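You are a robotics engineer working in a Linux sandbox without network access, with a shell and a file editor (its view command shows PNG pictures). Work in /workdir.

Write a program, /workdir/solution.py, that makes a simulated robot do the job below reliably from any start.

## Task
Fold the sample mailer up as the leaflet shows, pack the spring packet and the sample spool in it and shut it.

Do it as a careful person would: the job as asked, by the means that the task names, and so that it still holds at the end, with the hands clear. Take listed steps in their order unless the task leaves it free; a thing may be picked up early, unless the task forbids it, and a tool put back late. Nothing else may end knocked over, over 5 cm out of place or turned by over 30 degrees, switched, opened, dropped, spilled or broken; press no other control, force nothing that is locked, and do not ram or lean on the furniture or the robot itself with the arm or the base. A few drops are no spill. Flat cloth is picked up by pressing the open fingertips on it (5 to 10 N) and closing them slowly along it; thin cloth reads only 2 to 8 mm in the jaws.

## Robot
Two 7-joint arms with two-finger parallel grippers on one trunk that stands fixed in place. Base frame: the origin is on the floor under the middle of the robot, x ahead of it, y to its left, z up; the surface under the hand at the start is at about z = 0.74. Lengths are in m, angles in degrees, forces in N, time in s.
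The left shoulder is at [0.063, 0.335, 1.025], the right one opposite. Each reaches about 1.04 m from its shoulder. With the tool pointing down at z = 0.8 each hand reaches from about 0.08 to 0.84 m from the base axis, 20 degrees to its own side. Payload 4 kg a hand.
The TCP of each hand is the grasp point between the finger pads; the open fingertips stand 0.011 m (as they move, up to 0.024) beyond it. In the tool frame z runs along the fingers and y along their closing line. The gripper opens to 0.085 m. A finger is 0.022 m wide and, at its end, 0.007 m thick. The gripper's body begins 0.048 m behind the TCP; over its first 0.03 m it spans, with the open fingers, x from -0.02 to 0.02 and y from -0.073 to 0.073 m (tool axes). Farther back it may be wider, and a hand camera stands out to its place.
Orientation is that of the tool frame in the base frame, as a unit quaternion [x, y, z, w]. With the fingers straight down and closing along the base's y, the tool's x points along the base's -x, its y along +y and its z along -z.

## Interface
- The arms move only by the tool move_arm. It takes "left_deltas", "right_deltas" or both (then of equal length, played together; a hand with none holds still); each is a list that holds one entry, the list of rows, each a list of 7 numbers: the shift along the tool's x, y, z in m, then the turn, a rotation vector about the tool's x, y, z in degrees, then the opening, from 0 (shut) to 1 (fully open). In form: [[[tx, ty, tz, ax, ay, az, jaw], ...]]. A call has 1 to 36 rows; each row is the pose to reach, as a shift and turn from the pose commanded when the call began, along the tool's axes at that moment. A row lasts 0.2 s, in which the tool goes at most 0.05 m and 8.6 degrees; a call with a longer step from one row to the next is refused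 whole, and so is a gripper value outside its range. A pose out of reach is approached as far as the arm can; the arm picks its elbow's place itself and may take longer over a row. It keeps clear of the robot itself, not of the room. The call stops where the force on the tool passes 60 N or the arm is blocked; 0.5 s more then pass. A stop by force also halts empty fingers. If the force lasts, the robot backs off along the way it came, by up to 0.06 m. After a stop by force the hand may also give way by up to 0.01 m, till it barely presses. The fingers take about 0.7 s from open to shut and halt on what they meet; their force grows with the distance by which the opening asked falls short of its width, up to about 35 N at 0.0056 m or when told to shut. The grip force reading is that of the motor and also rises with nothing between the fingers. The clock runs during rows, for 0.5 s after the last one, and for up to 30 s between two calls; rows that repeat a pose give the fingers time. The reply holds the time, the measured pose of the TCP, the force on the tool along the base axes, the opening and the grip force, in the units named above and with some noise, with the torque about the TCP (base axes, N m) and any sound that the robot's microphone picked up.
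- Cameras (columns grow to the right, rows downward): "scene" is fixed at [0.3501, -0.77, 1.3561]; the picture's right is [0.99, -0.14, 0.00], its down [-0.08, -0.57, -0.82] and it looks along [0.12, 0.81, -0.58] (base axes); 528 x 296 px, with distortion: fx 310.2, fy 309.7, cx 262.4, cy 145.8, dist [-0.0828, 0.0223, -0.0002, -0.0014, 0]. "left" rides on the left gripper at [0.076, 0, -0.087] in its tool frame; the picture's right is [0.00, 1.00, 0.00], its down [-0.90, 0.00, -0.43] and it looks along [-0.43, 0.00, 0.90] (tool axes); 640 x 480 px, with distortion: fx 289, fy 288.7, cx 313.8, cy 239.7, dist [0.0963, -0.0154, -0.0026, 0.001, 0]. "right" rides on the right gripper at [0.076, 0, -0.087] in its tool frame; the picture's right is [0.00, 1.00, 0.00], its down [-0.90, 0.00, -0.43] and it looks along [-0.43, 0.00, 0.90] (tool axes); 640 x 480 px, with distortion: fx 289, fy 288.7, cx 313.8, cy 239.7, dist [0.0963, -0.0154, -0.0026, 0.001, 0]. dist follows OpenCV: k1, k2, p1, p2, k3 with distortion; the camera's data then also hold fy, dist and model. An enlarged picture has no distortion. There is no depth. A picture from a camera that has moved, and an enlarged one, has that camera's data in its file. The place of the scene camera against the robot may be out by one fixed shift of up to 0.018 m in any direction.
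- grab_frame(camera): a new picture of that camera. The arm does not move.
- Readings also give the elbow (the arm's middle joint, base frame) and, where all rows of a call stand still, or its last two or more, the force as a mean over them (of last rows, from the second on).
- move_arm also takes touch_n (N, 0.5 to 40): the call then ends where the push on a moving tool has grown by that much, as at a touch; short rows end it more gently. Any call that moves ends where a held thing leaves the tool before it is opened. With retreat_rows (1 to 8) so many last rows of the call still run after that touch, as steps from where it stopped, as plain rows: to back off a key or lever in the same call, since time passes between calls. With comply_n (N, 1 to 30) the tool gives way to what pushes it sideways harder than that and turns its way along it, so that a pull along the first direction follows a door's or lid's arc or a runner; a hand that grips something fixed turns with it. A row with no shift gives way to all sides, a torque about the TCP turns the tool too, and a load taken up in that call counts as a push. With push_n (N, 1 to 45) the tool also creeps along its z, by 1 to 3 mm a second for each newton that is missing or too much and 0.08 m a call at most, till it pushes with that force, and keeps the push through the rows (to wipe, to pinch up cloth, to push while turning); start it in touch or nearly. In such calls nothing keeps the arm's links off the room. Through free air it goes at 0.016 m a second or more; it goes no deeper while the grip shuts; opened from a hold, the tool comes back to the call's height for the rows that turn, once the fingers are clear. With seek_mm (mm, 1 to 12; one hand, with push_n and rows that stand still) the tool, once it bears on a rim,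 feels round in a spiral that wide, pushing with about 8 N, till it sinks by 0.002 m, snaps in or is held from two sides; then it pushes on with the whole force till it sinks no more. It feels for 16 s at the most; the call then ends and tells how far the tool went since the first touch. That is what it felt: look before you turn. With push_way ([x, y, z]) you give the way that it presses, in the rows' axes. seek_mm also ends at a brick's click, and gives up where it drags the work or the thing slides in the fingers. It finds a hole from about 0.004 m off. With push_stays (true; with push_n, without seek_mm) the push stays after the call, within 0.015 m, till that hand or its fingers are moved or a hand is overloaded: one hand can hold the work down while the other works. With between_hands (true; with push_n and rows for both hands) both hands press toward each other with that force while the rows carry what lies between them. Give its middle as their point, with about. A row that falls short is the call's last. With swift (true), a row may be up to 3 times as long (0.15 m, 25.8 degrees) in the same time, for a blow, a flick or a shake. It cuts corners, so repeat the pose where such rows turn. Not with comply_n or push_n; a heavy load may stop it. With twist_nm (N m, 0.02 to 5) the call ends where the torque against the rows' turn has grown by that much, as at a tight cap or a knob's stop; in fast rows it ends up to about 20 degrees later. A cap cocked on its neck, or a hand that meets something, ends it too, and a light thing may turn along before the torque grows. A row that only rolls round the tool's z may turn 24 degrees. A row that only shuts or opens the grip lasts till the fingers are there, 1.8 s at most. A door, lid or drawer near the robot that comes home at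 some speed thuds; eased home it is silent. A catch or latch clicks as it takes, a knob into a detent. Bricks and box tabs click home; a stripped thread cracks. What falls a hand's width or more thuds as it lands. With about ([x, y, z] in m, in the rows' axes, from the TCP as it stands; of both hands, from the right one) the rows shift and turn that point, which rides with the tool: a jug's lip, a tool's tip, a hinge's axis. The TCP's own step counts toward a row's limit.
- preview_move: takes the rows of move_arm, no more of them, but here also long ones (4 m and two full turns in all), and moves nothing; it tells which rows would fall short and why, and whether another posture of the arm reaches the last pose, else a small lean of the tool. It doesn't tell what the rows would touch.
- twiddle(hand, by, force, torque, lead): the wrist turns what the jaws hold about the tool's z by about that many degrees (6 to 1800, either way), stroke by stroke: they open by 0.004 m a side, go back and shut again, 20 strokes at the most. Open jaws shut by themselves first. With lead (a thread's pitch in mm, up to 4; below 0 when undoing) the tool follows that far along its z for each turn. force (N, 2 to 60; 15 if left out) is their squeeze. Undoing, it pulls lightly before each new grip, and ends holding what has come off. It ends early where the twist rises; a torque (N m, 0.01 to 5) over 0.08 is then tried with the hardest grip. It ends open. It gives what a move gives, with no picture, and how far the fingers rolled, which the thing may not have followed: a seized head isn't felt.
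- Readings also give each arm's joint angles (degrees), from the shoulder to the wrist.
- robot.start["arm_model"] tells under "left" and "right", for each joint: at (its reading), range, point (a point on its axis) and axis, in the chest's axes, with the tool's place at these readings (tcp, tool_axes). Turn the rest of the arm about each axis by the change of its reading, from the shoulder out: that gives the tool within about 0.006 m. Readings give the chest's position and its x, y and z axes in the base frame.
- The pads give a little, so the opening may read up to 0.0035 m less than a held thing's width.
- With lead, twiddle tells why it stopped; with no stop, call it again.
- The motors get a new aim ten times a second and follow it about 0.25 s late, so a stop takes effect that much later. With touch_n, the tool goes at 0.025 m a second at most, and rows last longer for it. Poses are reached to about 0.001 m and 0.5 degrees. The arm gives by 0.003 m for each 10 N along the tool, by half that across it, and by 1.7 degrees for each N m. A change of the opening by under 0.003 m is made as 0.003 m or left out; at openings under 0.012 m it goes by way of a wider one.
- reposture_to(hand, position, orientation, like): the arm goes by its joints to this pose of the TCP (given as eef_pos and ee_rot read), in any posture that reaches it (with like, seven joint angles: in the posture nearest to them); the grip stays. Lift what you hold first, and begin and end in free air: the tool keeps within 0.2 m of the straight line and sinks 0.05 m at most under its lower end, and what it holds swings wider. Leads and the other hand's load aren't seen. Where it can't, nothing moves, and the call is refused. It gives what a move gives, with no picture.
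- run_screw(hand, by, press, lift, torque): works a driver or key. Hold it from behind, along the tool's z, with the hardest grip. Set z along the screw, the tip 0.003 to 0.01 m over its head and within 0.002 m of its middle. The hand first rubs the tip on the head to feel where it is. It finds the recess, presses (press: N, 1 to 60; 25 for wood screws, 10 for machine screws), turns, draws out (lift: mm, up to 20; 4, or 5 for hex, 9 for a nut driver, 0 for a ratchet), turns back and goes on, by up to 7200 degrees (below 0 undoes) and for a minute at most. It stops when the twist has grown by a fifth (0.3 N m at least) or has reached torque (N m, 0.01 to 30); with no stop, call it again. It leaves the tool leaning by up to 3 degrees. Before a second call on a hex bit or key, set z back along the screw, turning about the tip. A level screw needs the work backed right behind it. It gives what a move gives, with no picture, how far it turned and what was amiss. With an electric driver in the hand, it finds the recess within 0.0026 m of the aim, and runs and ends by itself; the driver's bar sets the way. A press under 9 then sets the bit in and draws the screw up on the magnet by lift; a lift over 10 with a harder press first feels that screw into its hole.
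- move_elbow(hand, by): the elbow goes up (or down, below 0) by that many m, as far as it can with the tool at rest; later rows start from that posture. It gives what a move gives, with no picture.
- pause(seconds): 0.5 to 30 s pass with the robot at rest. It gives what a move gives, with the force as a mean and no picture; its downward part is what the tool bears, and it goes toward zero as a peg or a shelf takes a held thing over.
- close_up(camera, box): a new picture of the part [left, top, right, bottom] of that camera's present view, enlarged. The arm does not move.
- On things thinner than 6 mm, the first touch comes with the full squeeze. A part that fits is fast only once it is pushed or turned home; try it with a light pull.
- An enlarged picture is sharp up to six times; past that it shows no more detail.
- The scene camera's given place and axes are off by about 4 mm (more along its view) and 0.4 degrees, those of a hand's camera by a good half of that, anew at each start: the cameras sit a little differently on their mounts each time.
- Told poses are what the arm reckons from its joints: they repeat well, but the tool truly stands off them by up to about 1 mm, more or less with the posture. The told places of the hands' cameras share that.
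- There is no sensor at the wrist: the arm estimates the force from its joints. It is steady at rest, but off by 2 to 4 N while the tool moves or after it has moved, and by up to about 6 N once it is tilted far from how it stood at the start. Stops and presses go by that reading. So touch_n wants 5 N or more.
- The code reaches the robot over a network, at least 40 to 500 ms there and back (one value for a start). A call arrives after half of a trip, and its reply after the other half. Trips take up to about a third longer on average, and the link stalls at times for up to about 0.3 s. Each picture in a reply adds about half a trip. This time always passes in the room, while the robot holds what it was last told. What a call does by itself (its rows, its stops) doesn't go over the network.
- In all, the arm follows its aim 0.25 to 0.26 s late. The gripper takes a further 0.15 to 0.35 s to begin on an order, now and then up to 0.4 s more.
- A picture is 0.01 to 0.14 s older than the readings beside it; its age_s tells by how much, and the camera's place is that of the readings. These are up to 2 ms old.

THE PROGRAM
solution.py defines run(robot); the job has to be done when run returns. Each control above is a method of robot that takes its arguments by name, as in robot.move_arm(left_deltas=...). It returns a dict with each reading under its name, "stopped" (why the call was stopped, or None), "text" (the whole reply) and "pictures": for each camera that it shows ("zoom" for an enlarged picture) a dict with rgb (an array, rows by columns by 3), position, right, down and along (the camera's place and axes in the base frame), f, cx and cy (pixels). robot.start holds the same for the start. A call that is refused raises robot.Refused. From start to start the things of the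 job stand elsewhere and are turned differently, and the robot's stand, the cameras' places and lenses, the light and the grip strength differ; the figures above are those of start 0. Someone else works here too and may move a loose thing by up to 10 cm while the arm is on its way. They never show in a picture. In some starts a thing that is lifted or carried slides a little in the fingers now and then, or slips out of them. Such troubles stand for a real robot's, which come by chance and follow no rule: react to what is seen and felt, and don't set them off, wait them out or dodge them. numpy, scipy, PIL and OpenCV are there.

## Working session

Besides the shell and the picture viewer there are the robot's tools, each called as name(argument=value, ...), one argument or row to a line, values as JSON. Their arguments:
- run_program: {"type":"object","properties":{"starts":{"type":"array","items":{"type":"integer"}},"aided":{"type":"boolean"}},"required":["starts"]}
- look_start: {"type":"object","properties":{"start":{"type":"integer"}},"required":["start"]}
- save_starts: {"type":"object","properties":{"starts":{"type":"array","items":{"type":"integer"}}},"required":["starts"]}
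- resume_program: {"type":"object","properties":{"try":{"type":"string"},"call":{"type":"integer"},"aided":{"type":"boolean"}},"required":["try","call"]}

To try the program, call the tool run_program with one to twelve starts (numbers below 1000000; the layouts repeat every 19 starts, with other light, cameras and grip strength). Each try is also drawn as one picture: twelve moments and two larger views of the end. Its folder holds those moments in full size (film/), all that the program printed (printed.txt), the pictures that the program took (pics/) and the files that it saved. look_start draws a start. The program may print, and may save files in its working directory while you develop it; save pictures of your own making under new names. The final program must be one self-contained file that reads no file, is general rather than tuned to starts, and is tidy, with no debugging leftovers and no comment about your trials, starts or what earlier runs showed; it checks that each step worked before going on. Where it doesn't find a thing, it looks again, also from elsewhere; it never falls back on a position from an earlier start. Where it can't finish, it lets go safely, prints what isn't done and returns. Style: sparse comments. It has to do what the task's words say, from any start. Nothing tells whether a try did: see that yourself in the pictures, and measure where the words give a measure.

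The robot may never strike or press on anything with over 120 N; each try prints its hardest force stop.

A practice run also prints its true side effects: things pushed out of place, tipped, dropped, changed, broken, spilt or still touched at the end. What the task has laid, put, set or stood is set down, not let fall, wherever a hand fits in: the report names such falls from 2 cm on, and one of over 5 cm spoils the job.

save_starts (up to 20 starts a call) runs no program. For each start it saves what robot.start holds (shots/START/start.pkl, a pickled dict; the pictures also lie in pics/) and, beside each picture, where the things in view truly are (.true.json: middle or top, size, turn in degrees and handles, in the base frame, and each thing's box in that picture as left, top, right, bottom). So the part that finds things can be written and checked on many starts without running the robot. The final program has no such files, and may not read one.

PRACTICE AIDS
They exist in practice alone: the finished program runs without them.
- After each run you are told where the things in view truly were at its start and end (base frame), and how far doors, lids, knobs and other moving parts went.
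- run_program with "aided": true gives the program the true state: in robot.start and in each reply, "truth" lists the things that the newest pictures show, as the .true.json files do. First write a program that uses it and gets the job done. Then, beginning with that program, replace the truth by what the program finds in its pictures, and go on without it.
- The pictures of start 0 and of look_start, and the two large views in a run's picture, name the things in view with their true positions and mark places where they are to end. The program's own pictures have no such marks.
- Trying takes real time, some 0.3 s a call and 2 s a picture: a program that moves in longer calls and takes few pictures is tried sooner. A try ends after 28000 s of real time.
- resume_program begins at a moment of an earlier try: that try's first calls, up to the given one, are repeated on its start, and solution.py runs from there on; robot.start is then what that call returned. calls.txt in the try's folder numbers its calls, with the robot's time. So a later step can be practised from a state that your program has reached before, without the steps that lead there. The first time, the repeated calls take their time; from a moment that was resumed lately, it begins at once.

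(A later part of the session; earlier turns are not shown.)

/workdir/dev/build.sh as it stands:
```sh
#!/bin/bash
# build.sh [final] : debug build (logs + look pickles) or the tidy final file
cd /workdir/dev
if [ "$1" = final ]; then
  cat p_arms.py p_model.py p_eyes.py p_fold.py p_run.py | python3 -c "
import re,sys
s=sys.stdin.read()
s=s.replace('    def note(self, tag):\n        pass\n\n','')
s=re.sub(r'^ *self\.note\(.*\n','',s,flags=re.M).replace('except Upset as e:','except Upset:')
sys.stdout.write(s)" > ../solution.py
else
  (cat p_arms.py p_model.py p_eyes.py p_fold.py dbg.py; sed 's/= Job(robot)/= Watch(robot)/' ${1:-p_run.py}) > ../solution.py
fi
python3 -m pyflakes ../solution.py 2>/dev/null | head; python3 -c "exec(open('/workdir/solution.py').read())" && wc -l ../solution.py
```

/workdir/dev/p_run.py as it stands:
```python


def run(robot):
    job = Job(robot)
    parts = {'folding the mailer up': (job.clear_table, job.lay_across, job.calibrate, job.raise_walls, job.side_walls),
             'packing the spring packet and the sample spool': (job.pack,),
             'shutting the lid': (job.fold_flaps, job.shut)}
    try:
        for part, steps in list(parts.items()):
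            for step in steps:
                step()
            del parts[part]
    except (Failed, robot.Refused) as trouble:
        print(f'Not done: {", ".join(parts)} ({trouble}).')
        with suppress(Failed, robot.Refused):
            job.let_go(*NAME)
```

run_program(
  starts=[2,54,38,41,42,45,47,48],
  aided=true,
)

```text
start 2: the program ran to its end; ended at 612 s after 256 calls; force stops 0; side effects: none; picture: runs/046_start2/film.png
truly, at the start (base frame, m): sample mailer middle [0.361, -0.114, 0.741], turned -79.0 degrees; spring packet middle [0.561, -0.376, 0.749], turned 77.0 degrees; sample mailer inside top [0.365, -0.113, 0.743], turned -79.0 degrees; sample spool middle [0.584, 0.118, 0.749], turned -2.0 degrees; sample mailer right inner wall middle [0.398, -0.305, 0.741], turned to 0.0 degrees (shut 90.0, open 0.0); sample mailer right wall top middle [0.391, -0.271, 0.741], turned to 0.0 degrees (shut 90.0, open 0.0); sample mailer right outer wall middle [0.385, -0.237, 0.741], turned to -0.0 degrees (shut 90.0, open 0.0); sample mailer left back ear middle [0.424, 0.015, 0.741], turned to 0.0 degrees (shut 90.0, open 0.0); sample mailer left lid wing middle [0.512, 0.022, 0.741], turned to 0.0 degrees (shut 90.0, open 0.0); sample mailer right back ear middle [0.468, -0.21, 0.741], turned to 0.0 degrees (shut 90.0, open 0.0); sample mailer left inner wall middle [0.324, 0.076, 0.741], turned to 0.0 degrees (shut 90.0, open 0.0); sample mailer left wall top middle [0.33, 0.043, 0.741], turned to 0.0 degrees (shut 90.0, open 0.0); sample mailer right front ear middle [0.298, -0.243, 0.741], turned to -0.0 degrees (shut 90.0, open 0.0); sample mailer left outer wall middle [0.337, 0.009, 0.741], turned to -0.0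 degrees (shut 90.0, open 0.0); sample mailer back wall middle [0.447, -0.097, 0.741], turned to -0.0 degrees (shut 90.0, open 0.0); sample mailer lid middle [0.532, -0.081, 0.741], turned to -0.0 degrees (shut 90.0, open 0.0)
truly, at the end (base frame, m): sample mailer middle [0.508, 0.002, 0.741], turned -89.0 degrees; sample mailer left wall top middle [0.506, 0.092, 0.805], turned to 87.7 degrees (shut 90.0, open 0.0); sample mailer right wall top middle [0.509, -0.088, 0.805], turned to 89.2 degrees (shut 90.0, open 0.0); sample mailer left outer wall middle [0.506, 0.095, 0.773], turned to 89.6 degrees (shut 90.0, open 0.0); sample mailer right outer wall middle [0.51, -0.092, 0.773], turned to 89.6 degrees (shut 90.0, open 0.0); sample mailer left inner wall middle [0.506, 0.088, 0.774], turned to 91.7 degrees (shut 90.0, open 0.0); sample mailer right inner wall middle [0.509, -0.084, 0.774], turned to 90.1 degrees (shut 90.0, open 0.0); sample mailer left lid wing middle [0.508, 0.079, 0.779], turned to 101.2 degrees (shut 90.0, open 0.0); sample mailer right lid wing middle [0.51, -0.076, 0.779], turned to 101.1 degrees (shut 90.0, open 0.0); sample mailer lid middle [0.508, 0.002, 0.802], turned to 91.5 degrees (shut 90.0, open 0.0); sample mailer front wall middle [0.451, 0.001, 0.773], turned to 89.4 degrees (shut 90.0, open 0.0); sample mailer tuck flap middle [0.454, 0.001, 0.772], turned to 88.1 degrees (shut 90.0, open 0.0); sample mailer back wall middle [0.564, 0.003, 0.773], turned to 90.9 degrees (shut 90.0, open 0.0); leaflet middle [0.832, -0.135, 0.873], turned -81.0 degrees
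truly, parts that move: sample mailer right inner wall turns from 90 (shut) to 0 (open) degrees: 0 at the start, 0 to 102.2 on the way, 90.1 at the end; sample mailer right wall top turns from 90 (shut) to 0 (open) degrees: 0 at the start, -0.1 to 99.4 on the way, 89.2 at the end; sample mailer right outer wall turns from 90 (shut) to 0 (open) degrees: -0 at the start, -0 to 90.4 on the way, 89.6 at the end; sample mailer left back ear turns from 90 (shut) to 0 (open) degrees: 0 at the start, -32.2 to 160.8 on the way, 89.5 at the end; sample mailer left lid wing turns from 90 (shut) to 0 (open) degrees: 0 at the start, 0 to 172 on the way, 101.2 at the end; sample mailer right back ear turns from 90 (shut) to 0 (open) degrees: 0 at the start, -32.2 to 165 on the way, 89.5 at the end; sample mailer left inner wall turns from 90 (shut) to 0 (open) degrees: 0 at the start, 0 to 103.1 on the way, 91.7 at the end; sample mailer left wall top turns from 90 (shut) to 0 (open) degrees: 0 at the start, 0 to 99 on the way, 87.7 at the end

start 54: the program ran to its end; ended at 632 s after 255 calls; force stops 0; side effects: none; picture: runs/046_start54/film.png
truly, at the start (base frame, m): sample mailer middle [0.523, 0.063, 0.741], turned -95.0 degrees; spring packet middle [0.53, -0.36, 0.749], turned -106.0 degrees; sample mailer inside top [0.527, 0.063, 0.743], turned -95.0 degrees; sample spool middle [0.418, 0.317, 0.749], turned 176.0 degrees; sample mailer left inner wall middle [0.541, 0.256, 0.741], turned to 0.0 degrees (shut 90.0, open 0.0); sample mailer left wall top middle [0.538, 0.222, 0.741], turned to 0.0 degrees (shut 90.0, open 0.0); sample mailer left outer wall middle [0.535, 0.187, 0.741], turned to -0.0 degrees (shut 90.0, open 0.0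); sample mailer left front ear middle [0.448, 0.186, 0.741], turned to -0.0 degrees (shut 90.0, open 0.0); sample mailer left back ear middle [0.62, 0.169, 0.741], turned to 0.0 degrees (shut 90.0, open 0.0); sample mailer right inner wall middle [0.505, -0.13, 0.741], turned to 0.0 degrees (shut 90.0, open 0.0); sample mailer right wall top middle [0.508, -0.096, 0.741], turned to 0.0 degrees (shut 90.0, open 0.0); sample mailer right front ear middle [0.426, -0.043, 0.741], turned to -0.0 degrees (shut 90.0, open 0.0); sample mailer right outer wall middle [0.512, -0.061, 0.741], turned to -0.0 degrees (shut 90.0, open 0.0); sample mailer front wall middle [0.436, 0.071, 0.741], turned to 0.0 degrees (shut 90.0, open 0.0); sample mailer left lid wing middle [0.707, 0.151, 0.741], turned to 0.0 degrees (shut 90.0, open 0.0); sample mailer right back ear middle [0.599, -0.06, 0.741], turned to 0.0 degrees (shut 90.0, open 0.0)
truly, at the end (base frame, m): sample mailer middle [0.508, -0.001, 0.741], turned -88.0 degrees; sample mailer right wall top middle [0.51, -0.091, 0.805], turned to 87.9 degrees (shut 90.0, open 0.0); sample mailer left wall top middle [0.505, 0.089, 0.805], turned to 84.8 degrees (shut 90.0, open 0.0); sample mailer right outer wall middle [0.511, -0.094, 0.773], turned to 89.6 degrees (shut 90.0, open 0.0); sample mailer left outer wall middle [0.505, 0.093, 0.773], turned to 89.6 degrees (shut 90.0, open 0.0); sample mailer right inner wall middle [0.51, -0.087, 0.774], turned to 91.5 degrees (shut 90.0, open 0.0); sample mailer left inner wall middle [0.505, 0.086, 0.774], turned to 94.5 degrees (shut 90.0, open 0.0); sample mailer right lid wing middle [0.511, -0.078, 0.779], turned to 101.1 degrees (shut 90.0, open 0.0); sample mailer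 lid middle [0.508, -0.001, 0.802], turned to 91.4 degrees (shut 90.0, open 0.0); sample mailer front wall middle [0.451, -0.002, 0.773], turned to 89.4 degrees (shut 90.0, open 0.0); sample mailer tuck flap middle [0.454, -0.002, 0.772], turned to 88.1 degrees (shut 90.0, open 0.0); sample mailer back wall middle [0.564, 0.001, 0.773], turned to 91.0 degrees (shut 90.0, open 0.0); leaflet middle [0.921, -0.086, 0.873], turned -98.0 degrees
truly, parts that move: sample mailer left inner wall turns from 90 (shut) to 0 (open) degrees: 0 at the start, 0 to 105.5 on the way, 94.5 at the end; sample mailer left wall top turns from 90 (shut) to 0 (open) degrees: 0 at the start, -0.2 to 99.3 on the way, 84.8 at the end; sample mailer left outer wall turns from 90 (shut) to 0 (open) degrees: -0 at the start, -0 to 90.4 on the way, 89.6 at the end; sample mailer left front ear turns from 90 (shut) to 0 (open) degrees: -0 at the start, -36.2 to 160.4 on the way, 89.5 at the end; sample mailer left back ear turns from 90 (shut) to 0 (open) degrees: 0 at the start, -30.3 to 170.8 on the way, 89.5 at the end; sample mailer right inner wall turns from 90 (shut) to 0 (open) degrees: 0 at the start, 0 to 103.8 on the way, 91.5 at the end; sample mailer right wall top turns from 90 (shut) to 0 (open) degrees: 0 at the start, 0 to 98.8 on the way, 87.9 at the end; sample mailer right front ear turns from 90 (shut) to 0 (open) degrees: -0 at the start, -36.2 to 163.6 on the way, 89.5 at the end

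start 38: the program ran to its end; ended at 632 s after 259 calls; force stops 0; side effects: none; picture: runs/046_start38/film.png
truly, at the start (base frame, m): sample mailer middle [0.497, 0.06, 0.741], turned 152.0 degrees; spring packet middle [0.429, -0.32, 0.749], turned 64.0 degrees; sample mailer inside top [0.495, 0.056, 0.743], turned 152.0 degrees; sample spool middle [0.4, 0.337, 0.749], turned -89.0 degrees; sample mailer left lid wing middle [0.509, -0.144, 0.741], turned to 0.0 degrees (shut 90.0, open 0.0); sample mailer left back ear middle [0.559, -0.07, 0.741], turned to 0.0 degrees (shut 90.0, open 0.0); sample mailer lid middle [0.416, -0.095, 0.741], turned to -0.0 degrees (shut 90.0, open 0.0); sample mailer tuck flap middle [0.378, -0.168, 0.741], turned to -0.0 degrees (shut 90.0, open 0.0); sample mailer back wall middle [0.456, -0.018, 0.741], turned to -0.0 degrees (shut 90.0, open 0.0); sample mailer right front ear middle [0.435, 0.19, 0.741], turned to -0.0 degrees (shut 90.0, open 0.0); sample mailer left outer wall middle [0.608, 0.002, 0.741], turned to -0.0 degrees (shut 90.0, open 0.0); sample mailer left wall top middle [0.639, -0.014, 0.741], turned to 0.0 degrees (shut 90.0, open 0.0); sample mailer left inner wall middle [0.669, -0.03, 0.741], turned to 0.0 degrees (shut 90.0, open 0.0); sample mailer front wall middle [0.538, 0.138, 0.741], turned to 0.0 degrees (shut 90.0, open 0.0); sample mailer right lid wing middle [0.323, -0.046, 0.741], turned to 0.0 degrees (shut 90.0, open 0.0); sample mailer right outer wall middle [0.386, 0.118, 0.741], turned to -0.0 degrees (shut 90.0, open 0.0)
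truly, at the end (base frame, m): sample mailer middle [0.506, 0.001, 0.741], turned -88.0 degrees; sample mailer right wall top middle [0.509, -0.089, 0.805], turned to 88.7 degrees (shut 90.0, open 0.0); sample mailer left wall top middle [0.504, 0.091, 0.805], turned to 86.6 degrees (shut 90.0, open 0.0); sample mailer right outer wall middle [0.509, -0.092, 0.773], turned to 89.6 degrees (shut 90.0, open 0.0); sample mailer left outer wall middle [0.503, 0.095, 0.773], turned to 89.6 degrees (shut 90.0, open 0.0); sample mailer right lid wing middle [0.509, -0.079, 0.779], turned to 94.3 degrees (shut 90.0, open 0.0); sample mailer right inner wall middle [0.509, -0.085, 0.774], turned to 90.7 degrees (shut 90.0, open 0.0); sample mailer left inner wall middle [0.504, 0.087, 0.774], turned to 92.7 degrees (shut 90.0, open 0.0); sample mailer lid middle [0.506, 0.001, 0.802], turned to 91.3 degrees (shut 90.0, open 0.0); sample mailer front wall middle [0.449, -0.001, 0.773], turned to 89.3 degrees (shut 90.0, open 0.0); sample mailer tuck flap middle [0.452, 0.0, 0.772], turned to 88.2 degrees (shut 90.0, open 0.0); sample mailer back wall middle [0.562, 0.003, 0.773], turned to 91.1 degrees (shut 90.0, open 0.0); leaflet middle [0.864, -0.02, 0.873], turned -90.0 degrees
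truly, parts that move: sample mailer left lid wing turns from 90 (shut) to 0 (open) degrees: 0 at the start, -1.4 to 172 on the way, 101.1 at the end; sample mailer left back ear turns from 90 (shut) to 0 (open) degrees: 0 at the start, -31.2 to 164.6 on the way, 89.5 at the end; sample mailer lid turns from 90 (shut) to 0 (open) degrees: -0 at the start, -1.4 to 91.4 on the way, 91.3 at the end; sample mailer tuck flap turns from 90 (shut) to 0 (open) degrees: -0 at the start, -0 to 115.3 on the way, 88.2 at the end; sample mailer back wall turns from 90 (shut) to 0 (open) degrees: -0 at the start, -0 to 148.9 on the way, 91.1 at the end; sample mailer right front ear turns from 90 (shut) to 0 (open) degrees: -0 at the start, -34.9 to 165.9 on the way, 89.5 at the end; sample mailer left outer wall turns from 90 (shut) to 0 (open) degrees: -0 at the start, -0 to 90.4 on the way, 89.6 at the end; sample mailer left wall top turns from 90 (shut) to 0 (open) degrees: 0 at the start, -0.2 to 99.4 on the way, 86.6 at the end

start 41: the program ran to its end; ended at 586 s after 245 calls; force stops 0; side effects: none; picture: runs/046_start41/film.png
truly, at the start (base frame, m): sample mailer middle [0.478, -0.118, 0.741], turned -81.0 degrees; spring packet middle [0.577, -0.458, 0.749], turned 23.0 degrees; sample mailer inside top [0.482, -0.117, 0.743], turned -81.0 degrees; sample spool middle [0.6, 0.24, 0.749], turned -131.0 degrees; sample mailer left wall top middle [0.453, 0.04, 0.741], turned to 0.0 degrees (shut 90.0, open 0.0); sample mailer left inner wall middle [0.448, 0.074, 0.741], turned to 0.0 degrees (shut 90.0, open 0.0); sample mailer left outer wall middle [0.458, 0.006, 0.741], turned to -0.0 degrees (shut 90.0, open 0.0); sample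 mailer right inner wall middle [0.508, -0.309, 0.741], turned to 0.0 degrees (shut 90.0, open 0.0); sample mailer left back ear middle [0.546, 0.009, 0.741], turned to 0.0 degrees (shut 90.0, open 0.0); sample mailer left front ear middle [0.374, -0.017, 0.741], turned to -0.0 degrees (shut 90.0, open 0.0); sample mailer right wall top middle [0.502, -0.276, 0.741], turned to 0.0 degrees (shut 90.0, open 0.0); sample mailer right outer wall middle [0.497, -0.241, 0.741], turned to -0.0 degrees (shut 90.0, open 0.0); sample mailer left lid wing middle [0.634, 0.013, 0.741], turned to 0.0 degrees (shut 90.0, open 0.0); sample mailer back wall middle [0.565, -0.104, 0.741], turned to -0.0 degrees (shut 90.0, open 0.0); sample mailer right front ear middle [0.41, -0.245, 0.741], turned to -0.0 degrees (shut 90.0, open 0.0); sample mailer front wall middle [0.391, -0.131, 0.741], turned to 0.0 degrees (shut 90.0, open 0.0)
truly, at the end (base frame, m): sample mailer middle [0.506, -0.001, 0.741], turned -90.0 degrees; sample mailer left wall top middle [0.505, 0.089, 0.805], turned to 88.0 degrees (shut 90.0, open 0.0); sample mailer right wall top middle [0.506, -0.091, 0.805], turned to 88.8 degrees (shut 90.0, open 0.0); sample mailer left outer wall middle [0.505, 0.093, 0.773], turned to 89.6 degrees (shut 90.0, open 0.0); sample mailer right outer wall middle [0.506, -0.094, 0.773], turned to 89.6 degrees (shut 90.0, open 0.0); sample mailer left lid wing middle [0.507, 0.08, 0.779], turned to 93.0 degrees (shut 90.0, open 0.0); sample mailer left inner wall middle [0.505, 0.086, 0.774], turned to 91.3 degrees (shut 90.0, open 0.0); sample mailer right inner wall middle [0.506, -0.087, 0.774], turned to 90.5 degrees (shut 90.0, open 0.0); sample mailer right lid wing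 middle [0.507, -0.078, 0.779], turned to 101.1 degrees (shut 90.0, open 0.0); sample mailer lid middle [0.506, -0.001, 0.802], turned to 91.5 degrees (shut 90.0, open 0.0); sample mailer front wall middle [0.449, -0.001, 0.773], turned to 89.3 degrees (shut 90.0, open 0.0); sample mailer tuck flap middle [0.452, -0.001, 0.772], turned to 88.1 degrees (shut 90.0, open 0.0); sample mailer back wall middle [0.562, -0.001, 0.773], turned to 90.9 degrees (shut 90.0, open 0.0); leaflet middle [0.884, -0.067, 0.873], turned -78.0 degrees
truly, parts that move: sample mailer left wall top turns from 90 (shut) to 0 (open) degrees: 0 at the start, 0 to 98 on the way, 88 at the end; sample mailer left inner wall turns from 90 (shut) to 0 (open) degrees: 0 at the start, 0 to 102.7 on the way, 91.3 at the end; sample mailer left outer wall turns from 90 (shut) to 0 (open) degrees: -0 at the start, -0 to 90.4 on the way, 89.6 at the end; sample mailer right inner wall turns from 90 (shut) to 0 (open) degrees: 0 at the start, 0 to 103.5 on the way, 90.5 at the end; sample mailer left back ear turns from 90 (shut) to 0 (open) degrees: 0 at the start, -27.8 to 157.7 on the way, 89.5 at the end; sample mailer left front ear turns from 90 (shut) to 0 (open) degrees: -0 at the start, -30.1 to 163 on the way, 89.5 at the end; sample mailer right wall top turns from 90 (shut) to 0 (open) degrees: 0 at the start, -0.2 to 99.6 on the way, 88.8 at the end; sample mailer right outer wall turns from 90 (shut) to 0 (open) degrees: -0 at the start, -0 to 90.4 on the way, 89.6 at the end

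start 42: the program ran to its end; ended at 715 s after 271 calls; force stops 0; side effects: none; picture: runs/046_start42/film.png
truly, at the start (base frame, m): sample mailer middle [0.505, 0.03, 0.741], turned -40.0 degrees; spring packet middle [0.452, -0.325, 0.749], turned -122.0 degrees; sample mailer inside top [0.508, 0.033, 0.743], turned -40.0 degrees; sample spool middle [0.467, 0.268, 0.749], turned -47.0 degrees; sample mailer right front ear middle [0.539, -0.11, 0.741], turned to -0.0 degrees (shut 90.0, open 0.0); sample mailer right outer wall middle [0.602, -0.05, 0.741], turned to -0.0 degrees (shut 90.0, open 0.0); sample mailer right wall top middle [0.629, -0.072, 0.741], turned to 0.0 degrees (shut 90.0, open 0.0); sample mailer front wall middle [0.449, -0.038, 0.741], turned to 0.0 degrees (shut 90.0, open 0.0); sample mailer right inner wall middle [0.655, -0.094, 0.741], turned to 0.0 degrees (shut 90.0, open 0.0); sample mailer right back ear middle [0.649, 0.023, 0.741], turned to 0.0 degrees (shut 90.0, open 0.0); sample mailer left back ear middle [0.472, 0.17, 0.741], turned to 0.0 degrees (shut 90.0, open 0.0); sample mailer left outer wall middle [0.409, 0.11, 0.741], turned to -0.0 degrees (shut 90.0, open 0.0); sample mailer left wall top middle [0.382, 0.132, 0.741], turned to 0.0 degrees (shut 90.0, open 0.0); sample mailer left inner wall middle [0.356, 0.154, 0.741], turned to 0.0 degrees (shut 90.0, open 0.0); sample mailer left front ear middle [0.361, 0.036, 0.741], turned to -0.0 degrees (shut 90.0, open 0.0); sample mailer left lid wing middle [0.536, 0.232, 0.741], turned to 0.0 degrees (shut 90.0, open 0.0)
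truly, at the end (base frame, m): sample mailer middle [0.508, 0.001, 0.741], turned -89.0 degrees; sample mailer left wall top middle [0.506, 0.091, 0.805], turned to 89.0 degrees (shut 90.0, open 0.0); sample mailer right wall top middle [0.51, -0.089, 0.805], turned to 87.1 degrees (shut 90.0, open 0.0); sample mailer left outer wall middle [0.506, 0.094, 0.773], turned to 89.6 degrees (shut 90.0, open 0.0); sample mailer right outer wall middle [0.51, -0.093, 0.773], turned to 89.6 degrees (shut 90.0, open 0.0); sample mailer left inner wall middle [0.506, 0.087, 0.774], turned to 90.4 degrees (shut 90.0, open 0.0); sample mailer right inner wall middle [0.51, -0.086, 0.774], turned to 92.2 degrees (shut 90.0, open 0.0); sample mailer left lid wing middle [0.507, 0.078, 0.779], turned to 101.3 degrees (shut 90.0, open 0.0); sample mailer right lid wing middle [0.511, -0.077, 0.779], turned to 101.3 degrees (shut 90.0, open 0.0); sample mailer lid middle [0.508, 0.001, 0.802], turned to 91.5 degrees (shut 90.0, open 0.0); sample mailer front wall middle [0.451, -0.001, 0.773], turned to 89.4 degrees (shut 90.0, open 0.0); sample mailer tuck flap middle [0.454, 0.0, 0.772], turned to 88.1 degrees (shut 90.0, open 0.0); sample mailer back wall middle [0.564, 0.002, 0.773], turned to 90.9 degrees (shut 90.0, open 0.0); leaflet middle [0.89, -0.109, 0.873], turned -90.0 degrees
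truly, parts that move: sample mailer right front ear turns from 90 (shut) to 0 (open) degrees: -0 at the start, -27.9 to 164.5 on the way, 89.5 at the end; sample mailer right outer wall turns from 90 (shut) to 0 (open) degrees: -0 at the start, -0 to 90.4 on the way, 89.6 at the end; sample mailer right wall top turns from 90 (shut) to 0 (open) degrees: 0 at the start, -0.1 to 99.3 on the way, 87.1 at the end; sample mailer front wall turns from 90 (shut) to 0 (open) degrees: 0 at the start, 0 to 146.8 on the way, 89.4 at the end; sample mailer right inner wall turns from 90 (shut) to 0 (open) degrees: 0 at the start, 0 to 103.2 on the way, 92.2 at the end; sample mailer right back ear turns from 90 (shut) to 0 (open) degrees: 0 at the start, -27.8 to 161.5 on the way, 89.5 at the end; sample mailer left back ear turns from 90 (shut) to 0 (open) degrees: 0 at the start, -27.8 to 158.8 on the way, 89.5 at the end; sample mailer left outer wall turns from 90 (shut) to 0 (open) degrees: -0 at the start, -0.1 to 90.4 on the way, 89.6 at the end

start 45: the program ran to its end; ended at 722 s after 276 calls; force stops 0; side effects: none; picture: runs/046_start45/film.png
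truly, at the start (base frame, m): sample mailer middle [0.414, 0.038, 0.741], turned -64.0 degrees; spring packet middle [0.317, -0.26, 0.749], turned -143.0 degrees; sample mailer inside top [0.418, 0.04, 0.743], turned -64.0 degrees; sample spool middle [0.594, 0.263, 0.749], turned 148.0 degrees; sample mailer right inner wall middle [0.499, -0.137, 0.741], turned to 0.0 degrees (shut 90.0, open 0.0); sample mailer right wall top middle [0.484, -0.106, 0.741], turned to 0.0 degrees (shut 90.0, open 0.0); sample mailer right outer wall middle [0.468, -0.075, 0.741], turned to -0.0 degrees (shut 90.0, open 0.0); sample mailer right front ear middle [0.386, -0.103, 0.741], turned to -0.0 degrees (shut 90.0, open 0.0); sample mailer right back ear middle [0.542, -0.028, 0.741], turned to 0.0 degrees (shut 90.0, open 0.0); sample mailer left lid wing middle [0.525, 0.209, 0.741], turned to 0.0 degrees (shut 90.0, open 0.0); sample mailer left back ear middle [0.442, 0.179, 0.741], turned to 0.0 degrees (shut 90.0, open 0.0); sample mailer left inner wall middle [0.329, 0.213, 0.741], turned to 0.0 degrees (shut 90.0, open 0.0); sample mailer left wall top middle [0.344, 0.182, 0.741], turned to 0.0 degrees (shut 90.0, open 0.0); sample mailer left outer wall middle [0.359, 0.15, 0.741], turned to -0.0 degrees (shut 90.0, open 0.0); leaflet middle [0.815, -0.139, 0.873], turned -96.0 degrees; sample mailer right lid wing middle [0.617, 0.019, 0.741], turned to 0.0 degrees (shut 90.0, open 0.0)
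truly, at the end (base frame, m): sample mailer middle [0.508, -0.001, 0.741], turned -90.0 degrees; sample mailer right wall top middle [0.507, -0.091, 0.805], turned to 90.0 degrees (shut 90.0, open 0.0); sample mailer left wall top middle [0.508, 0.09, 0.805], turned to 89.0 degrees (shut 90.0, open 0.0); sample mailer right outer wall middle [0.507, -0.094, 0.773], turned to 89.6 degrees (shut 90.0, open 0.0); sample mailer left outer wall middle [0.508, 0.093, 0.773], turned to 89.6 degrees (shut 90.0, open 0.0); sample mailer right inner wall middle [0.507, -0.087, 0.774], turned to 89.3 degrees (shut 90.0, open 0.0); sample mailer left lid wing middle [0.51, 0.08, 0.779], turned to 93.1 degrees (shut 90.0, open 0.0); sample mailer left inner wall middle [0.508, 0.086, 0.774], turned to 90.3 degrees (shut 90.0, open 0.0); sample mailer right lid wing middle [0.508, -0.078, 0.779], turned to 101.3 degrees (shut 90.0, open 0.0); sample mailer lid middle [0.508, -0.001, 0.802], turned to 91.4 degrees (shut 90.0, open 0.0); sample mailer front wall middle [0.451, 0.0, 0.773], turned to 89.4 degrees (shut 90.0, open 0.0); sample mailer tuck flap middle [0.454, 0.0, 0.772], turned to 88.2 degrees (shut 90.0, open 0.0); sample mailer back wall middle [0.564, -0.001, 0.773], turned to 91.0 degrees (shut 90.0, open 0.0); leaflet middle [0.815, -0.139, 0.873], turned -96.0 degrees
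truly, parts that move: sample mailer right inner wall turns from 90 (shut) to 0 (open) degrees: 0 at the start, 0 to 101.7 on the way, 89.3 at the end; sample mailer right wall top turns from 90 (shut) to 0 (open) degrees: 0 at the start, -0.1 to 99.5 on the way, 90 at the end; sample mailer right outer wall turns from 90 (shut) to 0 (open) degrees: -0 at the start, -0 to 90.4 on the way, 89.6 at the end; sample mailer right front ear turns from 90 (shut) to 0 (open) degrees: -0 at the start, -27.9 to 164 on the way, 89.5 at the end; sample mailer right back ear turns from 90 (shut) to 0 (open) degrees: 0 at the start, -34.8 to 166.4 on the way, 89.5 at the end; sample mailer left lid wing turns from 90 (shut) to 0 (open) degrees: 0 at the start, 0 to 172 on the way, 93.1 at the end; sample mailer left back ear turns from 90 (shut) to 0 (open) degrees: 0 at the start, -34.8 to 160.4 on the way, 89.5 at the end; sample mailer left inner wall turns from 90 (shut) to 0 (open) degrees: 0 at the start, 0 to 100.9 on the way, 90.3 at the end

start 47: the program ran to its end; ended at 625 s after 256 calls; force stops 0; side effects: none; picture: runs/046_start47/film.png
truly, at the start (base frame, m): sample mailer middle [0.615, -0.087, 0.741], turned 114.0 degrees; spring packet middle [0.459, -0.356, 0.749], turned -21.0 degrees; sample mailer inside top [0.611, -0.089, 0.743], turned 114.0 degrees; sample spool middle [0.446, 0.083, 0.749], turned -117.0 degrees; sample mailer right inner wall middle [0.536, 0.09, 0.741], turned to 0.0 degrees (shut 90.0, open 0.0); sample mailer right wall top middle [0.55, 0.059, 0.741], turned to 0.0 degrees (shut 90.0, open 0.0); sample mailer right outer wall middle [0.564, 0.027, 0.741], turned to -0.0 degrees (shut 90.0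, open 0.0); sample mailer left lid wing middle [0.497, -0.254, 0.741], turned to 0.0 degrees (shut 90.0, open 0.0); sample mailer right front ear middle [0.647, 0.053, 0.741], turned to -0.0 degrees (shut 90.0, open 0.0); sample mailer right back ear middle [0.489, -0.017, 0.741], turned to 0.0 degrees (shut 90.0, open 0.0); sample mailer lid middle [0.455, -0.158, 0.741], turned to -0.0 degrees (shut 90.0, open 0.0); sample mailer left back ear middle [0.582, -0.227, 0.741], turned to 0.0 degrees (shut 90.0, open 0.0); sample mailer tuck flap middle [0.379, -0.191, 0.741], turned to -0.0 degrees (shut 90.0, open 0.0); sample mailer back wall middle [0.534, -0.123, 0.741], turned to -0.0 degrees (shut 90.0, open 0.0); sample mailer right lid wing middle [0.412, -0.062, 0.741], turned to 0.0 degrees (shut 90.0, open 0.0); sample mailer left outer wall middle [0.665, -0.201, 0.741], turned to -0.0 degrees (shut 90.0, open 0.0)
truly, at the end (base frame, m): sample mailer middle [0.506, 0.001, 0.741], turned -88.0 degrees; sample mailer left wall top middle [0.503, 0.091, 0.805], turned to 86.9 degrees (shut 90.0, open 0.0); sample mailer right wall top middle [0.509, -0.089, 0.805], turned to 87.5 degrees (shut 90.0, open 0.0); sample mailer left outer wall middle [0.503, 0.094, 0.773], turned to 89.6 degrees (shut 90.0, open 0.0); sample mailer right outer wall middle [0.509, -0.093, 0.773], turned to 89.6 degrees (shut 90.0, open 0.0); sample mailer left inner wall middle [0.503, 0.087, 0.774], turned to 92.4 degrees (shut 90.0, open 0.0); sample mailer right inner wall middle [0.509, -0.086, 0.774], turned to 91.9 degrees (shut 90.0, open 0.0); sample mailer right lid wing middle [0.51, -0.077, 0.779], turned to 101.1 degrees (shut 90.0, open 0.0); sample mailer lid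 middle [0.507, 0.001, 0.802], turned to 91.5 degrees (shut 90.0, open 0.0); sample mailer front wall middle [0.449, -0.001, 0.773], turned to 89.3 degrees (shut 90.0, open 0.0); sample mailer tuck flap middle [0.452, -0.001, 0.772], turned to 88.1 degrees (shut 90.0, open 0.0); sample mailer back wall middle [0.562, 0.003, 0.773], turned to 90.9 degrees (shut 90.0, open 0.0); leaflet middle [0.882, 0.073, 0.873], turned -91.0 degrees
truly, parts that move: sample mailer right inner wall turns from 90 (shut) to 0 (open) degrees: 0 at the start, 0 to 104.6 on the way, 91.9 at the end; sample mailer right wall top turns from 90 (shut) to 0 (open) degrees: 0 at the start, 0 to 99.3 on the way, 87.5 at the end; sample mailer right outer wall turns from 90 (shut) to 0 (open) degrees: -0 at the start, -0.9 to 90.4 on the way, 89.6 at the end; sample mailer left lid wing turns from 90 (shut) to 0 (open) degrees: 0 at the start, -1.3 to 172 on the way, 101.1 at the end; sample mailer right front ear turns from 90 (shut) to 0 (open) degrees: -0 at the start, -32.6 to 168.1 on the way, 89.5 at the end; sample mailer right back ear turns from 90 (shut) to 0 (open) degrees: 0 at the start, -27.8 to 159.5 on the way, 89.5 at the end; sample mailer lid turns from 90 (shut) to 0 (open) degrees: -0 at the start, -1.4 to 91.5 on the way, 91.5 at the end; sample mailer left back ear turns from 90 (shut) to 0 (open) degrees: 0 at the start, -27.8 to 168.6 on the way, 89.5 at the end

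start 48: the program ran to its end; ended at 633 s after 257 calls; force stops 0; side effects: none; picture: runs/046_start48/film.png
truly, at the start (base frame, m): sample mailer middle [0.541, -0.078, 0.741], turned 5.0 degrees; spring packet middle [0.475, -0.301, 0.749], turned 180.0 degrees; sample mailer inside top [0.541, -0.074, 0.743], turned 5.0 degrees; sample spool middle [0.587, 0.301, 0.749], turned 80.0 degrees; sample mailer tuck flap middle [0.517, 0.178, 0.741], turned to -0.0 degrees (shut 90.0, open 0.0); sample mailer lid middle [0.525, 0.096, 0.741], turned to -0.0 degrees (shut 90.0, open 0.0); sample mailer left lid wing middle [0.42, 0.086, 0.741], turned to 0.0 degrees (shut 90.0, open 0.0); sample mailer right lid wing middle [0.63, 0.106, 0.741], turned to 0.0 degrees (shut 90.0, open 0.0); sample mailer back wall middle [0.533, 0.01, 0.741], turned to -0.0 degrees (shut 90.0, open 0.0); sample mailer left back ear middle [0.419, -0.003, 0.741], turned to 0.0 degrees (shut 90.0, open 0.0); sample mailer left front ear middle [0.434, -0.175, 0.741], turned to -0.0 degrees (shut 90.0, open 0.0); sample mailer right back ear middle [0.647, 0.019, 0.741], turned to 0.0 degrees (shut 90.0, open 0.0); sample mailer front wall middle [0.549, -0.166, 0.741], turned to 0.0 degrees (shut 90.0, open 0.0); sample mailer left outer wall middle [0.416, -0.09, 0.741], turned to -0.0 degrees (shut 90.0, open 0.0); sample mailer left wall top middle [0.382, -0.093, 0.741], turned to 0.0 degrees (shut 90.0, open 0.0); sample mailer left inner wall middle [0.348, -0.096, 0.741], turned to 0.0 degrees (shut 90.0, open 0.0)
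truly, at the end (base frame, m): sample mailer middle [0.509, 0.001, 0.741], turned -88.0 degrees; sample mailer left wall top middle [0.505, 0.091, 0.805], turned to 87.7 degrees (shut 90.0, open 0.0); sample mailer right wall top middle [0.512, -0.089, 0.805], turned to 88.7 degrees (shut 90.0, open 0.0); sample mailer left outer wall middle [0.505, 0.095, 0.773], turned to 89.6 degrees (shut 90.0, open 0.0); sample mailer right outer wall middle [0.512, -0.092, 0.773], turned to 89.6 degrees (shut 90.0, open 0.0); sample mailer left inner wall middle [0.505, 0.088, 0.774], turned to 91.6 degrees (shut 90.0, open 0.0); sample mailer left lid wing middle [0.507, 0.079, 0.779], turned to 101.1 degrees (shut 90.0, open 0.0); sample mailer right inner wall middle [0.512, -0.085, 0.774], turned to 90.6 degrees (shut 90.0, open 0.0); sample mailer right lid wing middle [0.513, -0.076, 0.779], turned to 101.1 degrees (shut 90.0, open 0.0); sample mailer lid middle [0.509, 0.001, 0.802], turned to 91.5 degrees (shut 90.0, open 0.0); sample mailer front wall middle [0.452, -0.001, 0.773], turned to 89.3 degrees (shut 90.0, open 0.0); sample mailer tuck flap middle [0.455, -0.001, 0.772], turned to 88.1 degrees (shut 90.0, open 0.0); sample mailer back wall middle [0.565, 0.003, 0.773], turned to 90.9 degrees (shut 90.0, open 0.0)
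truly, parts that move: sample mailer tuck flap turns from 90 (shut) to 0 (open) degrees: -0 at the start, -0 to 115.2 on the way, 88.1 at the end; sample mailer lid turns from 90 (shut) to 0 (open) degrees: -0 at the start, -1.4 to 91.5 on the way, 91.5 at the end; sample mailer left lid wing turns from 90 (shut) to 0 (open) degrees: 0 at the start, 0 to 172 on the way, 101.1 at the end; sample mailer right lid wing turns from 90 (shut) to 0 (open) degrees: 0 at the start, -1.3 to 172 on the way, 101.1 at the end; sample mailer back wall turns from 90 (shut) to 0 (open) degrees: -0 at the start, -0 to 148.1 on the way, 90.9 at the end; sample mailer left back ear turns from 90 (shut) to 0 (open) degrees: 0 at the start, -27.8 to 162.8 on the way, 89.5 at the end; sample mailer left front ear turns from 90 (shut) to 0 (open) degrees: -0 at the start, -27.9 to 169.2 on the way, 89.5 at the end; sample mailer right back ear turns from 90 (shut) to 0 (open) degrees: 0 at the start, -27.8 to 167 on the way, 89.5 at the end
```

```bash
cd /workdir/dev && python3 sum.py 046 4
```

```text
== 046_start2 pickedx4 turnedx1 liftedx1 frontx1 pinchedx1 backx1 earx4 underx2 squarex2 seatx2 wingx2 tuckx2 halfx1 pressedx1
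   ! 101.9 right hand out of reach, approached as far as the arm can: row 1
   ! 103.6 left hand out of reach, approached as far as the arm can: row 1
   ! 138.5 left hand out of reach, approached as far as the arm can: row 1
   half t=579 L=41 K=115 off [-0.1 -0.3  1. ]  FL 1 -1 2 FR -3 -10 8 g 3.0 45.9
   edge t=582 L=60 K=110 off [0.5 6.5 1.5]  FL 1 -1 0 FR -1 -7 5 g 15.9 44.0
   LOOK 46 look t=608 [ -2.3 507.6   1. ] m 0.98 err [-0.3 -0.4  0. ] L=92 lW=106/101 rW=96/101
== 046_start38 pickedx4 turnedx1 liftedx1 frontx1 pinchedx1 backx1 earx4 underx2 squarex2 seatx2 wingx2 tuckx2 halfx1 pressedx1
   ! 88.2 left hand out of reach, approached as far as the arm can: row 1
   ! 109.6 right hand out of reach, approached as far as the arm can: row 1
   ! 112.0 left hand out of reach, approached as far as the arm can: row 1
   ! 147.5 right hand out of reach, approached as far as the arm can: row 1
   half t=598 L=41 K=115 off [0.7 0.7 0.8]  FL 1 2 0 FR 2 -3 7 g 2.8 46.5
   edge t=602 L=60 K=112 off [1.2 6.7 1.5]  FL -1 2 0 FR 3 0 1 g 16.0 44.8
   LOOK 46 look t=628 [ -1.5 505.4   1.6] m 1.00 err [-0.5 -0.6 -0.4] L=92 lW=107/101
== 046_start41 pickedx3 turnedx1 liftedx1 frontx1 pinchedx1 backx1 earx4 underx2 squarex2 seatx2 wingx2 tuckx2 halfx1 pressedx1
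   ! 89.5 left hand out of reach, approached as far as the arm can: row 1
   ! 123.4 left hand out of reach, approached as far as the arm can: row 1
   half t=555 L=42 lW=94 K=115 off [1.9 0.1 0.4]  FL 3 3 3 FR -1 2 7 g 3.0 44.8
   edge t=558 L=60 lW=93 K=113 off [2.8 4.7 0.4]  FL 1 1 2 FR -1 2 6 g 15.9 45.1
   LOOK 44 look t=582 [  2.  505.6   0.4] m 0.93 err [ 1.3 -0.1  0.4] L=92 rW=96/101
== 046_start42 pickedx4 turnedx1 liftedx1 frontx1 pinchedx1 backx1 earx4 underx2 squarex2 seatx2 wingx2 tuckx2 halfx1 pressedx1
   ITEM 4 seek packet None
   ! 132.0 right hand out of reach, approached as far as the arm can: row 1
   ! 134.4 left hand out of reach, approached as far as the arm can: row 1
   ! 173.8 left hand out of reach, approached as far as the arm can: row 1
   ITEM 32 seek packet None
   half t=678 L=41 K=115 off [ 0.6 -0.4  0.5]  FL 2 1 -2 FR -4 -5 7 g 3.0 46.2
   edge t=682 L=60 K=106 off [1.5 7.9 1.2]  FL 0 -1 -1 FR -1 -3 6 g 15.9 46.6
   LOOK 50 look t=710 [ -0.  507.7   1.6] m 0.94 err [ 0.6 -0.3  0.6] L=92 lW=106/101
== 046_start45 pickedx5 turnedx1 liftedx1 frontx1 pinchedx1 backx1 earx4 underx2 squarex2 seatx2 wingx2 tuckx2 halfx1 pressedx1
   ! 126.1 right hand out of reach, approached as far as the arm can: row 1
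   ! 129.1 left hand out of reach, approached as far as the arm can: row 1
   LOOK 24 view t=377 [  2.4 498.8  -0.2] m 0.58 err [ 1.3 -0.9  0.4] B=89/88
   UPSET stopped in row 7 (right hand): the held thing left the tool; the commanded pose is now the measured one t=510  off [ 0.6 -0.4 -0.3]  FL 1 1 -2 FR -1 0 1 g 84.8 36.0
   ITEM 33 look packet None
   half t=683 L=42 K=115 off [ 1.8 -0.8  0.5]  FL 3 2 -2 FR -6 -3 11 g 2.9 45.6
   edge t=686 L=59 lW=93 K=114 off [ 2.7  5.  -0.5]  FL 1 0 -2 FR -2 -1 9 g 16.1 44.9
   LOOK 51 look t=716 [  0.1 508.1   0.1] m 0.99 err [-0.6  0.5  0.1] L=92
== 046_start47 pickedx4 turnedx1 liftedx1 frontx1 pinchedx1 backx1 earx4 underx2 squarex2 seatx2 wingx2 tuckx2 halfx1 pressedx1
   ! 110.5 right hand out of reach, approached as far as the arm can: row 1
   ! 112.1 left hand out of reach, approached as far as the arm can: row 1
   ! 148.8 right hand out of reach, approached as far as the arm can: row 1
   half t=592 L=42 K=115 off [0.7 0.9 0.9]  FL 2 1 -1 FR -1 -6 4 g 2.8 44.8
   edge t=595 L=59 off [0.9 4.8 2.2]  FL 2 1 -2 FR 1 -2 1 g 16.0 44.0
   LOOK 46 look t=621 [  0.9 505.5   2.2] m 0.94 err [ 1.9 -0.5  0.2] L=92 lW=107/101 rW=95/101
== 046_start48 pickedx4 turnedx1 liftedx1 frontx1 pinchedx1 backx1 earx4 underx2 squarex2 seatx2 wingx2 tuckx2 halfx1 pressedx1
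   ! 112.2 right hand out of reach, approached as far as the arm can: row 1
   ! 113.5 left hand out of reach, approached as far as the arm can: row 1
   ! 148.6 left hand out of reach, approached as far as the arm can: row 1
   LOOK 24 view t=347 [  4.8 498.9  -0.4] m 0.61 err [ 3.5 -1.8  0.6] B=89/88
   half t=599 L=42 K=115 off [-0.5  0.1  0.6]  FL 6 3 -2 FR -4 -4 4 g 2.9 45.6
   edge t=602 L=62 off [-0.3  8.2  2.3]  FL 1 1 -2 FR -2 0 1 g 16.1 38.4
   LOOK 46 look t=629 [ -0.4 508.    2.2] m 0.92 err [ 0.6 -0.6  0.2] L=92 lW=105/101
== 046_start54 pickedx4 turnedx1 liftedx1 frontx1 pinchedx1 backx1 earx4 underx2 squarex2 seatx2 wingx2 tuckx2 halfx1 pressedx1
   LOOK 9 clear_table t=69 [-65.1 524.2  -5.4] m 0.59 err [-2.1  0.9 -0.1]
   LOOK 11 survey_across t=88 [-44.6 438.7 -89.7] m 0.60 err [1.2 2.7 0.3]
   ! 110.1 right hand out of reach, approached as far as the arm can: row 1
   ! 112.5 left hand out of reach, approached as far as the arm can: row 1
   half t=598 L=41 K=115 off [ 1.9 -0.5  0.9]  FL 1 2 -2 FR -3 -2 8 g 2.9 47.2
   edge t=601 L=59 K=114 off [3.3 5.2 1.4]  FL -1 1 -1 FR 1 -1 7 g 16.0 43.9
   LOOK 46 look t=627 [ -0.4 507.9   1.7] m 0.85 err [-1.4 -0.1 -0.3] L=92 lW=106/101 rW=97/101
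```

View /workdir/runs/046_start45/film.png

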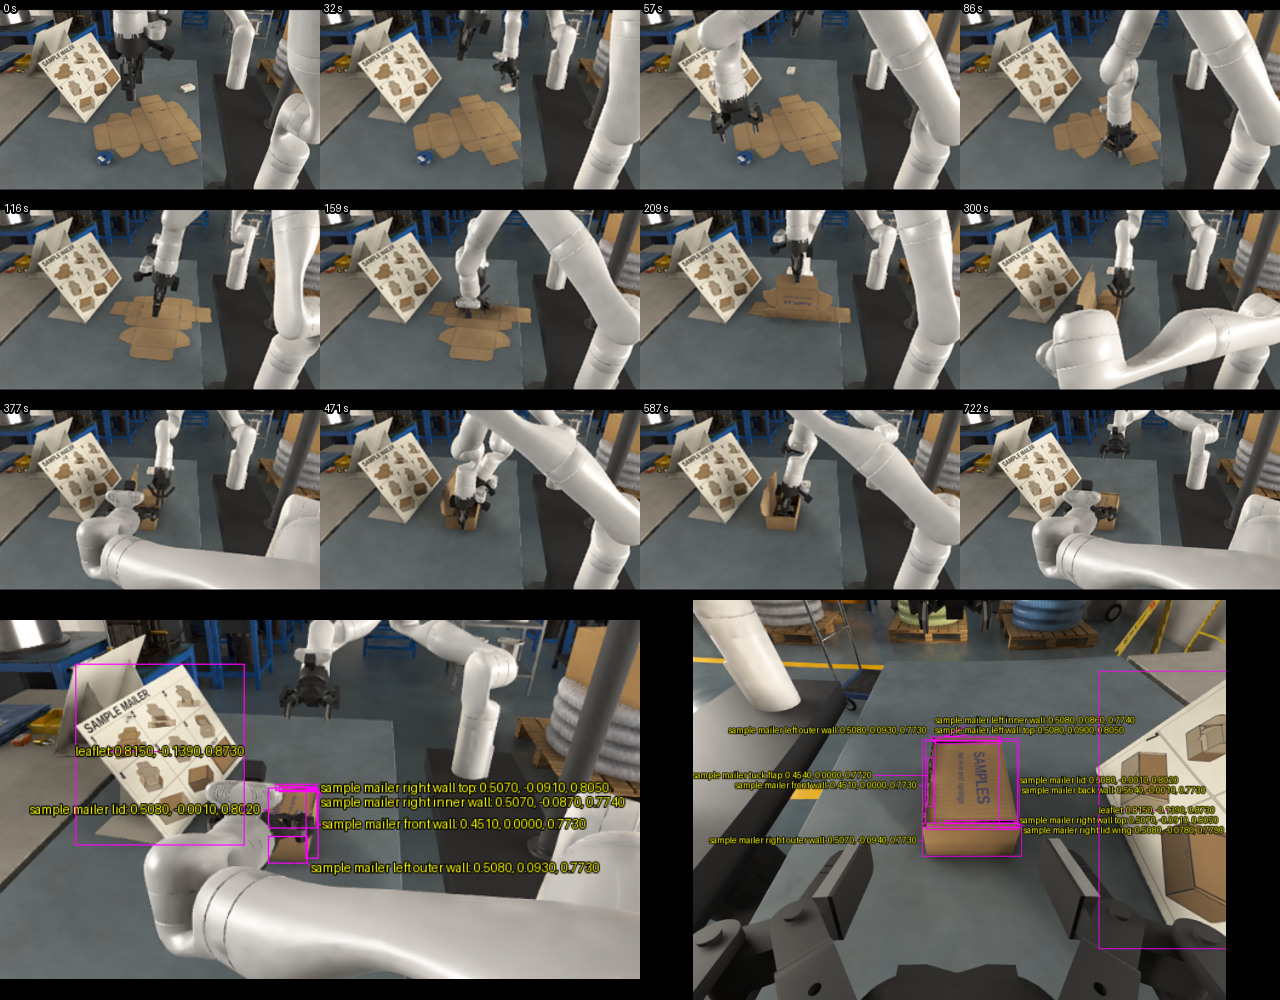

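```bash
cd /workdir/dev && ./build.sh final && cp ../solution.py final_v2.py && grep -n "truth\|pickle\|open(" ../solution.py
```

```text
1021 ../solution.py
```

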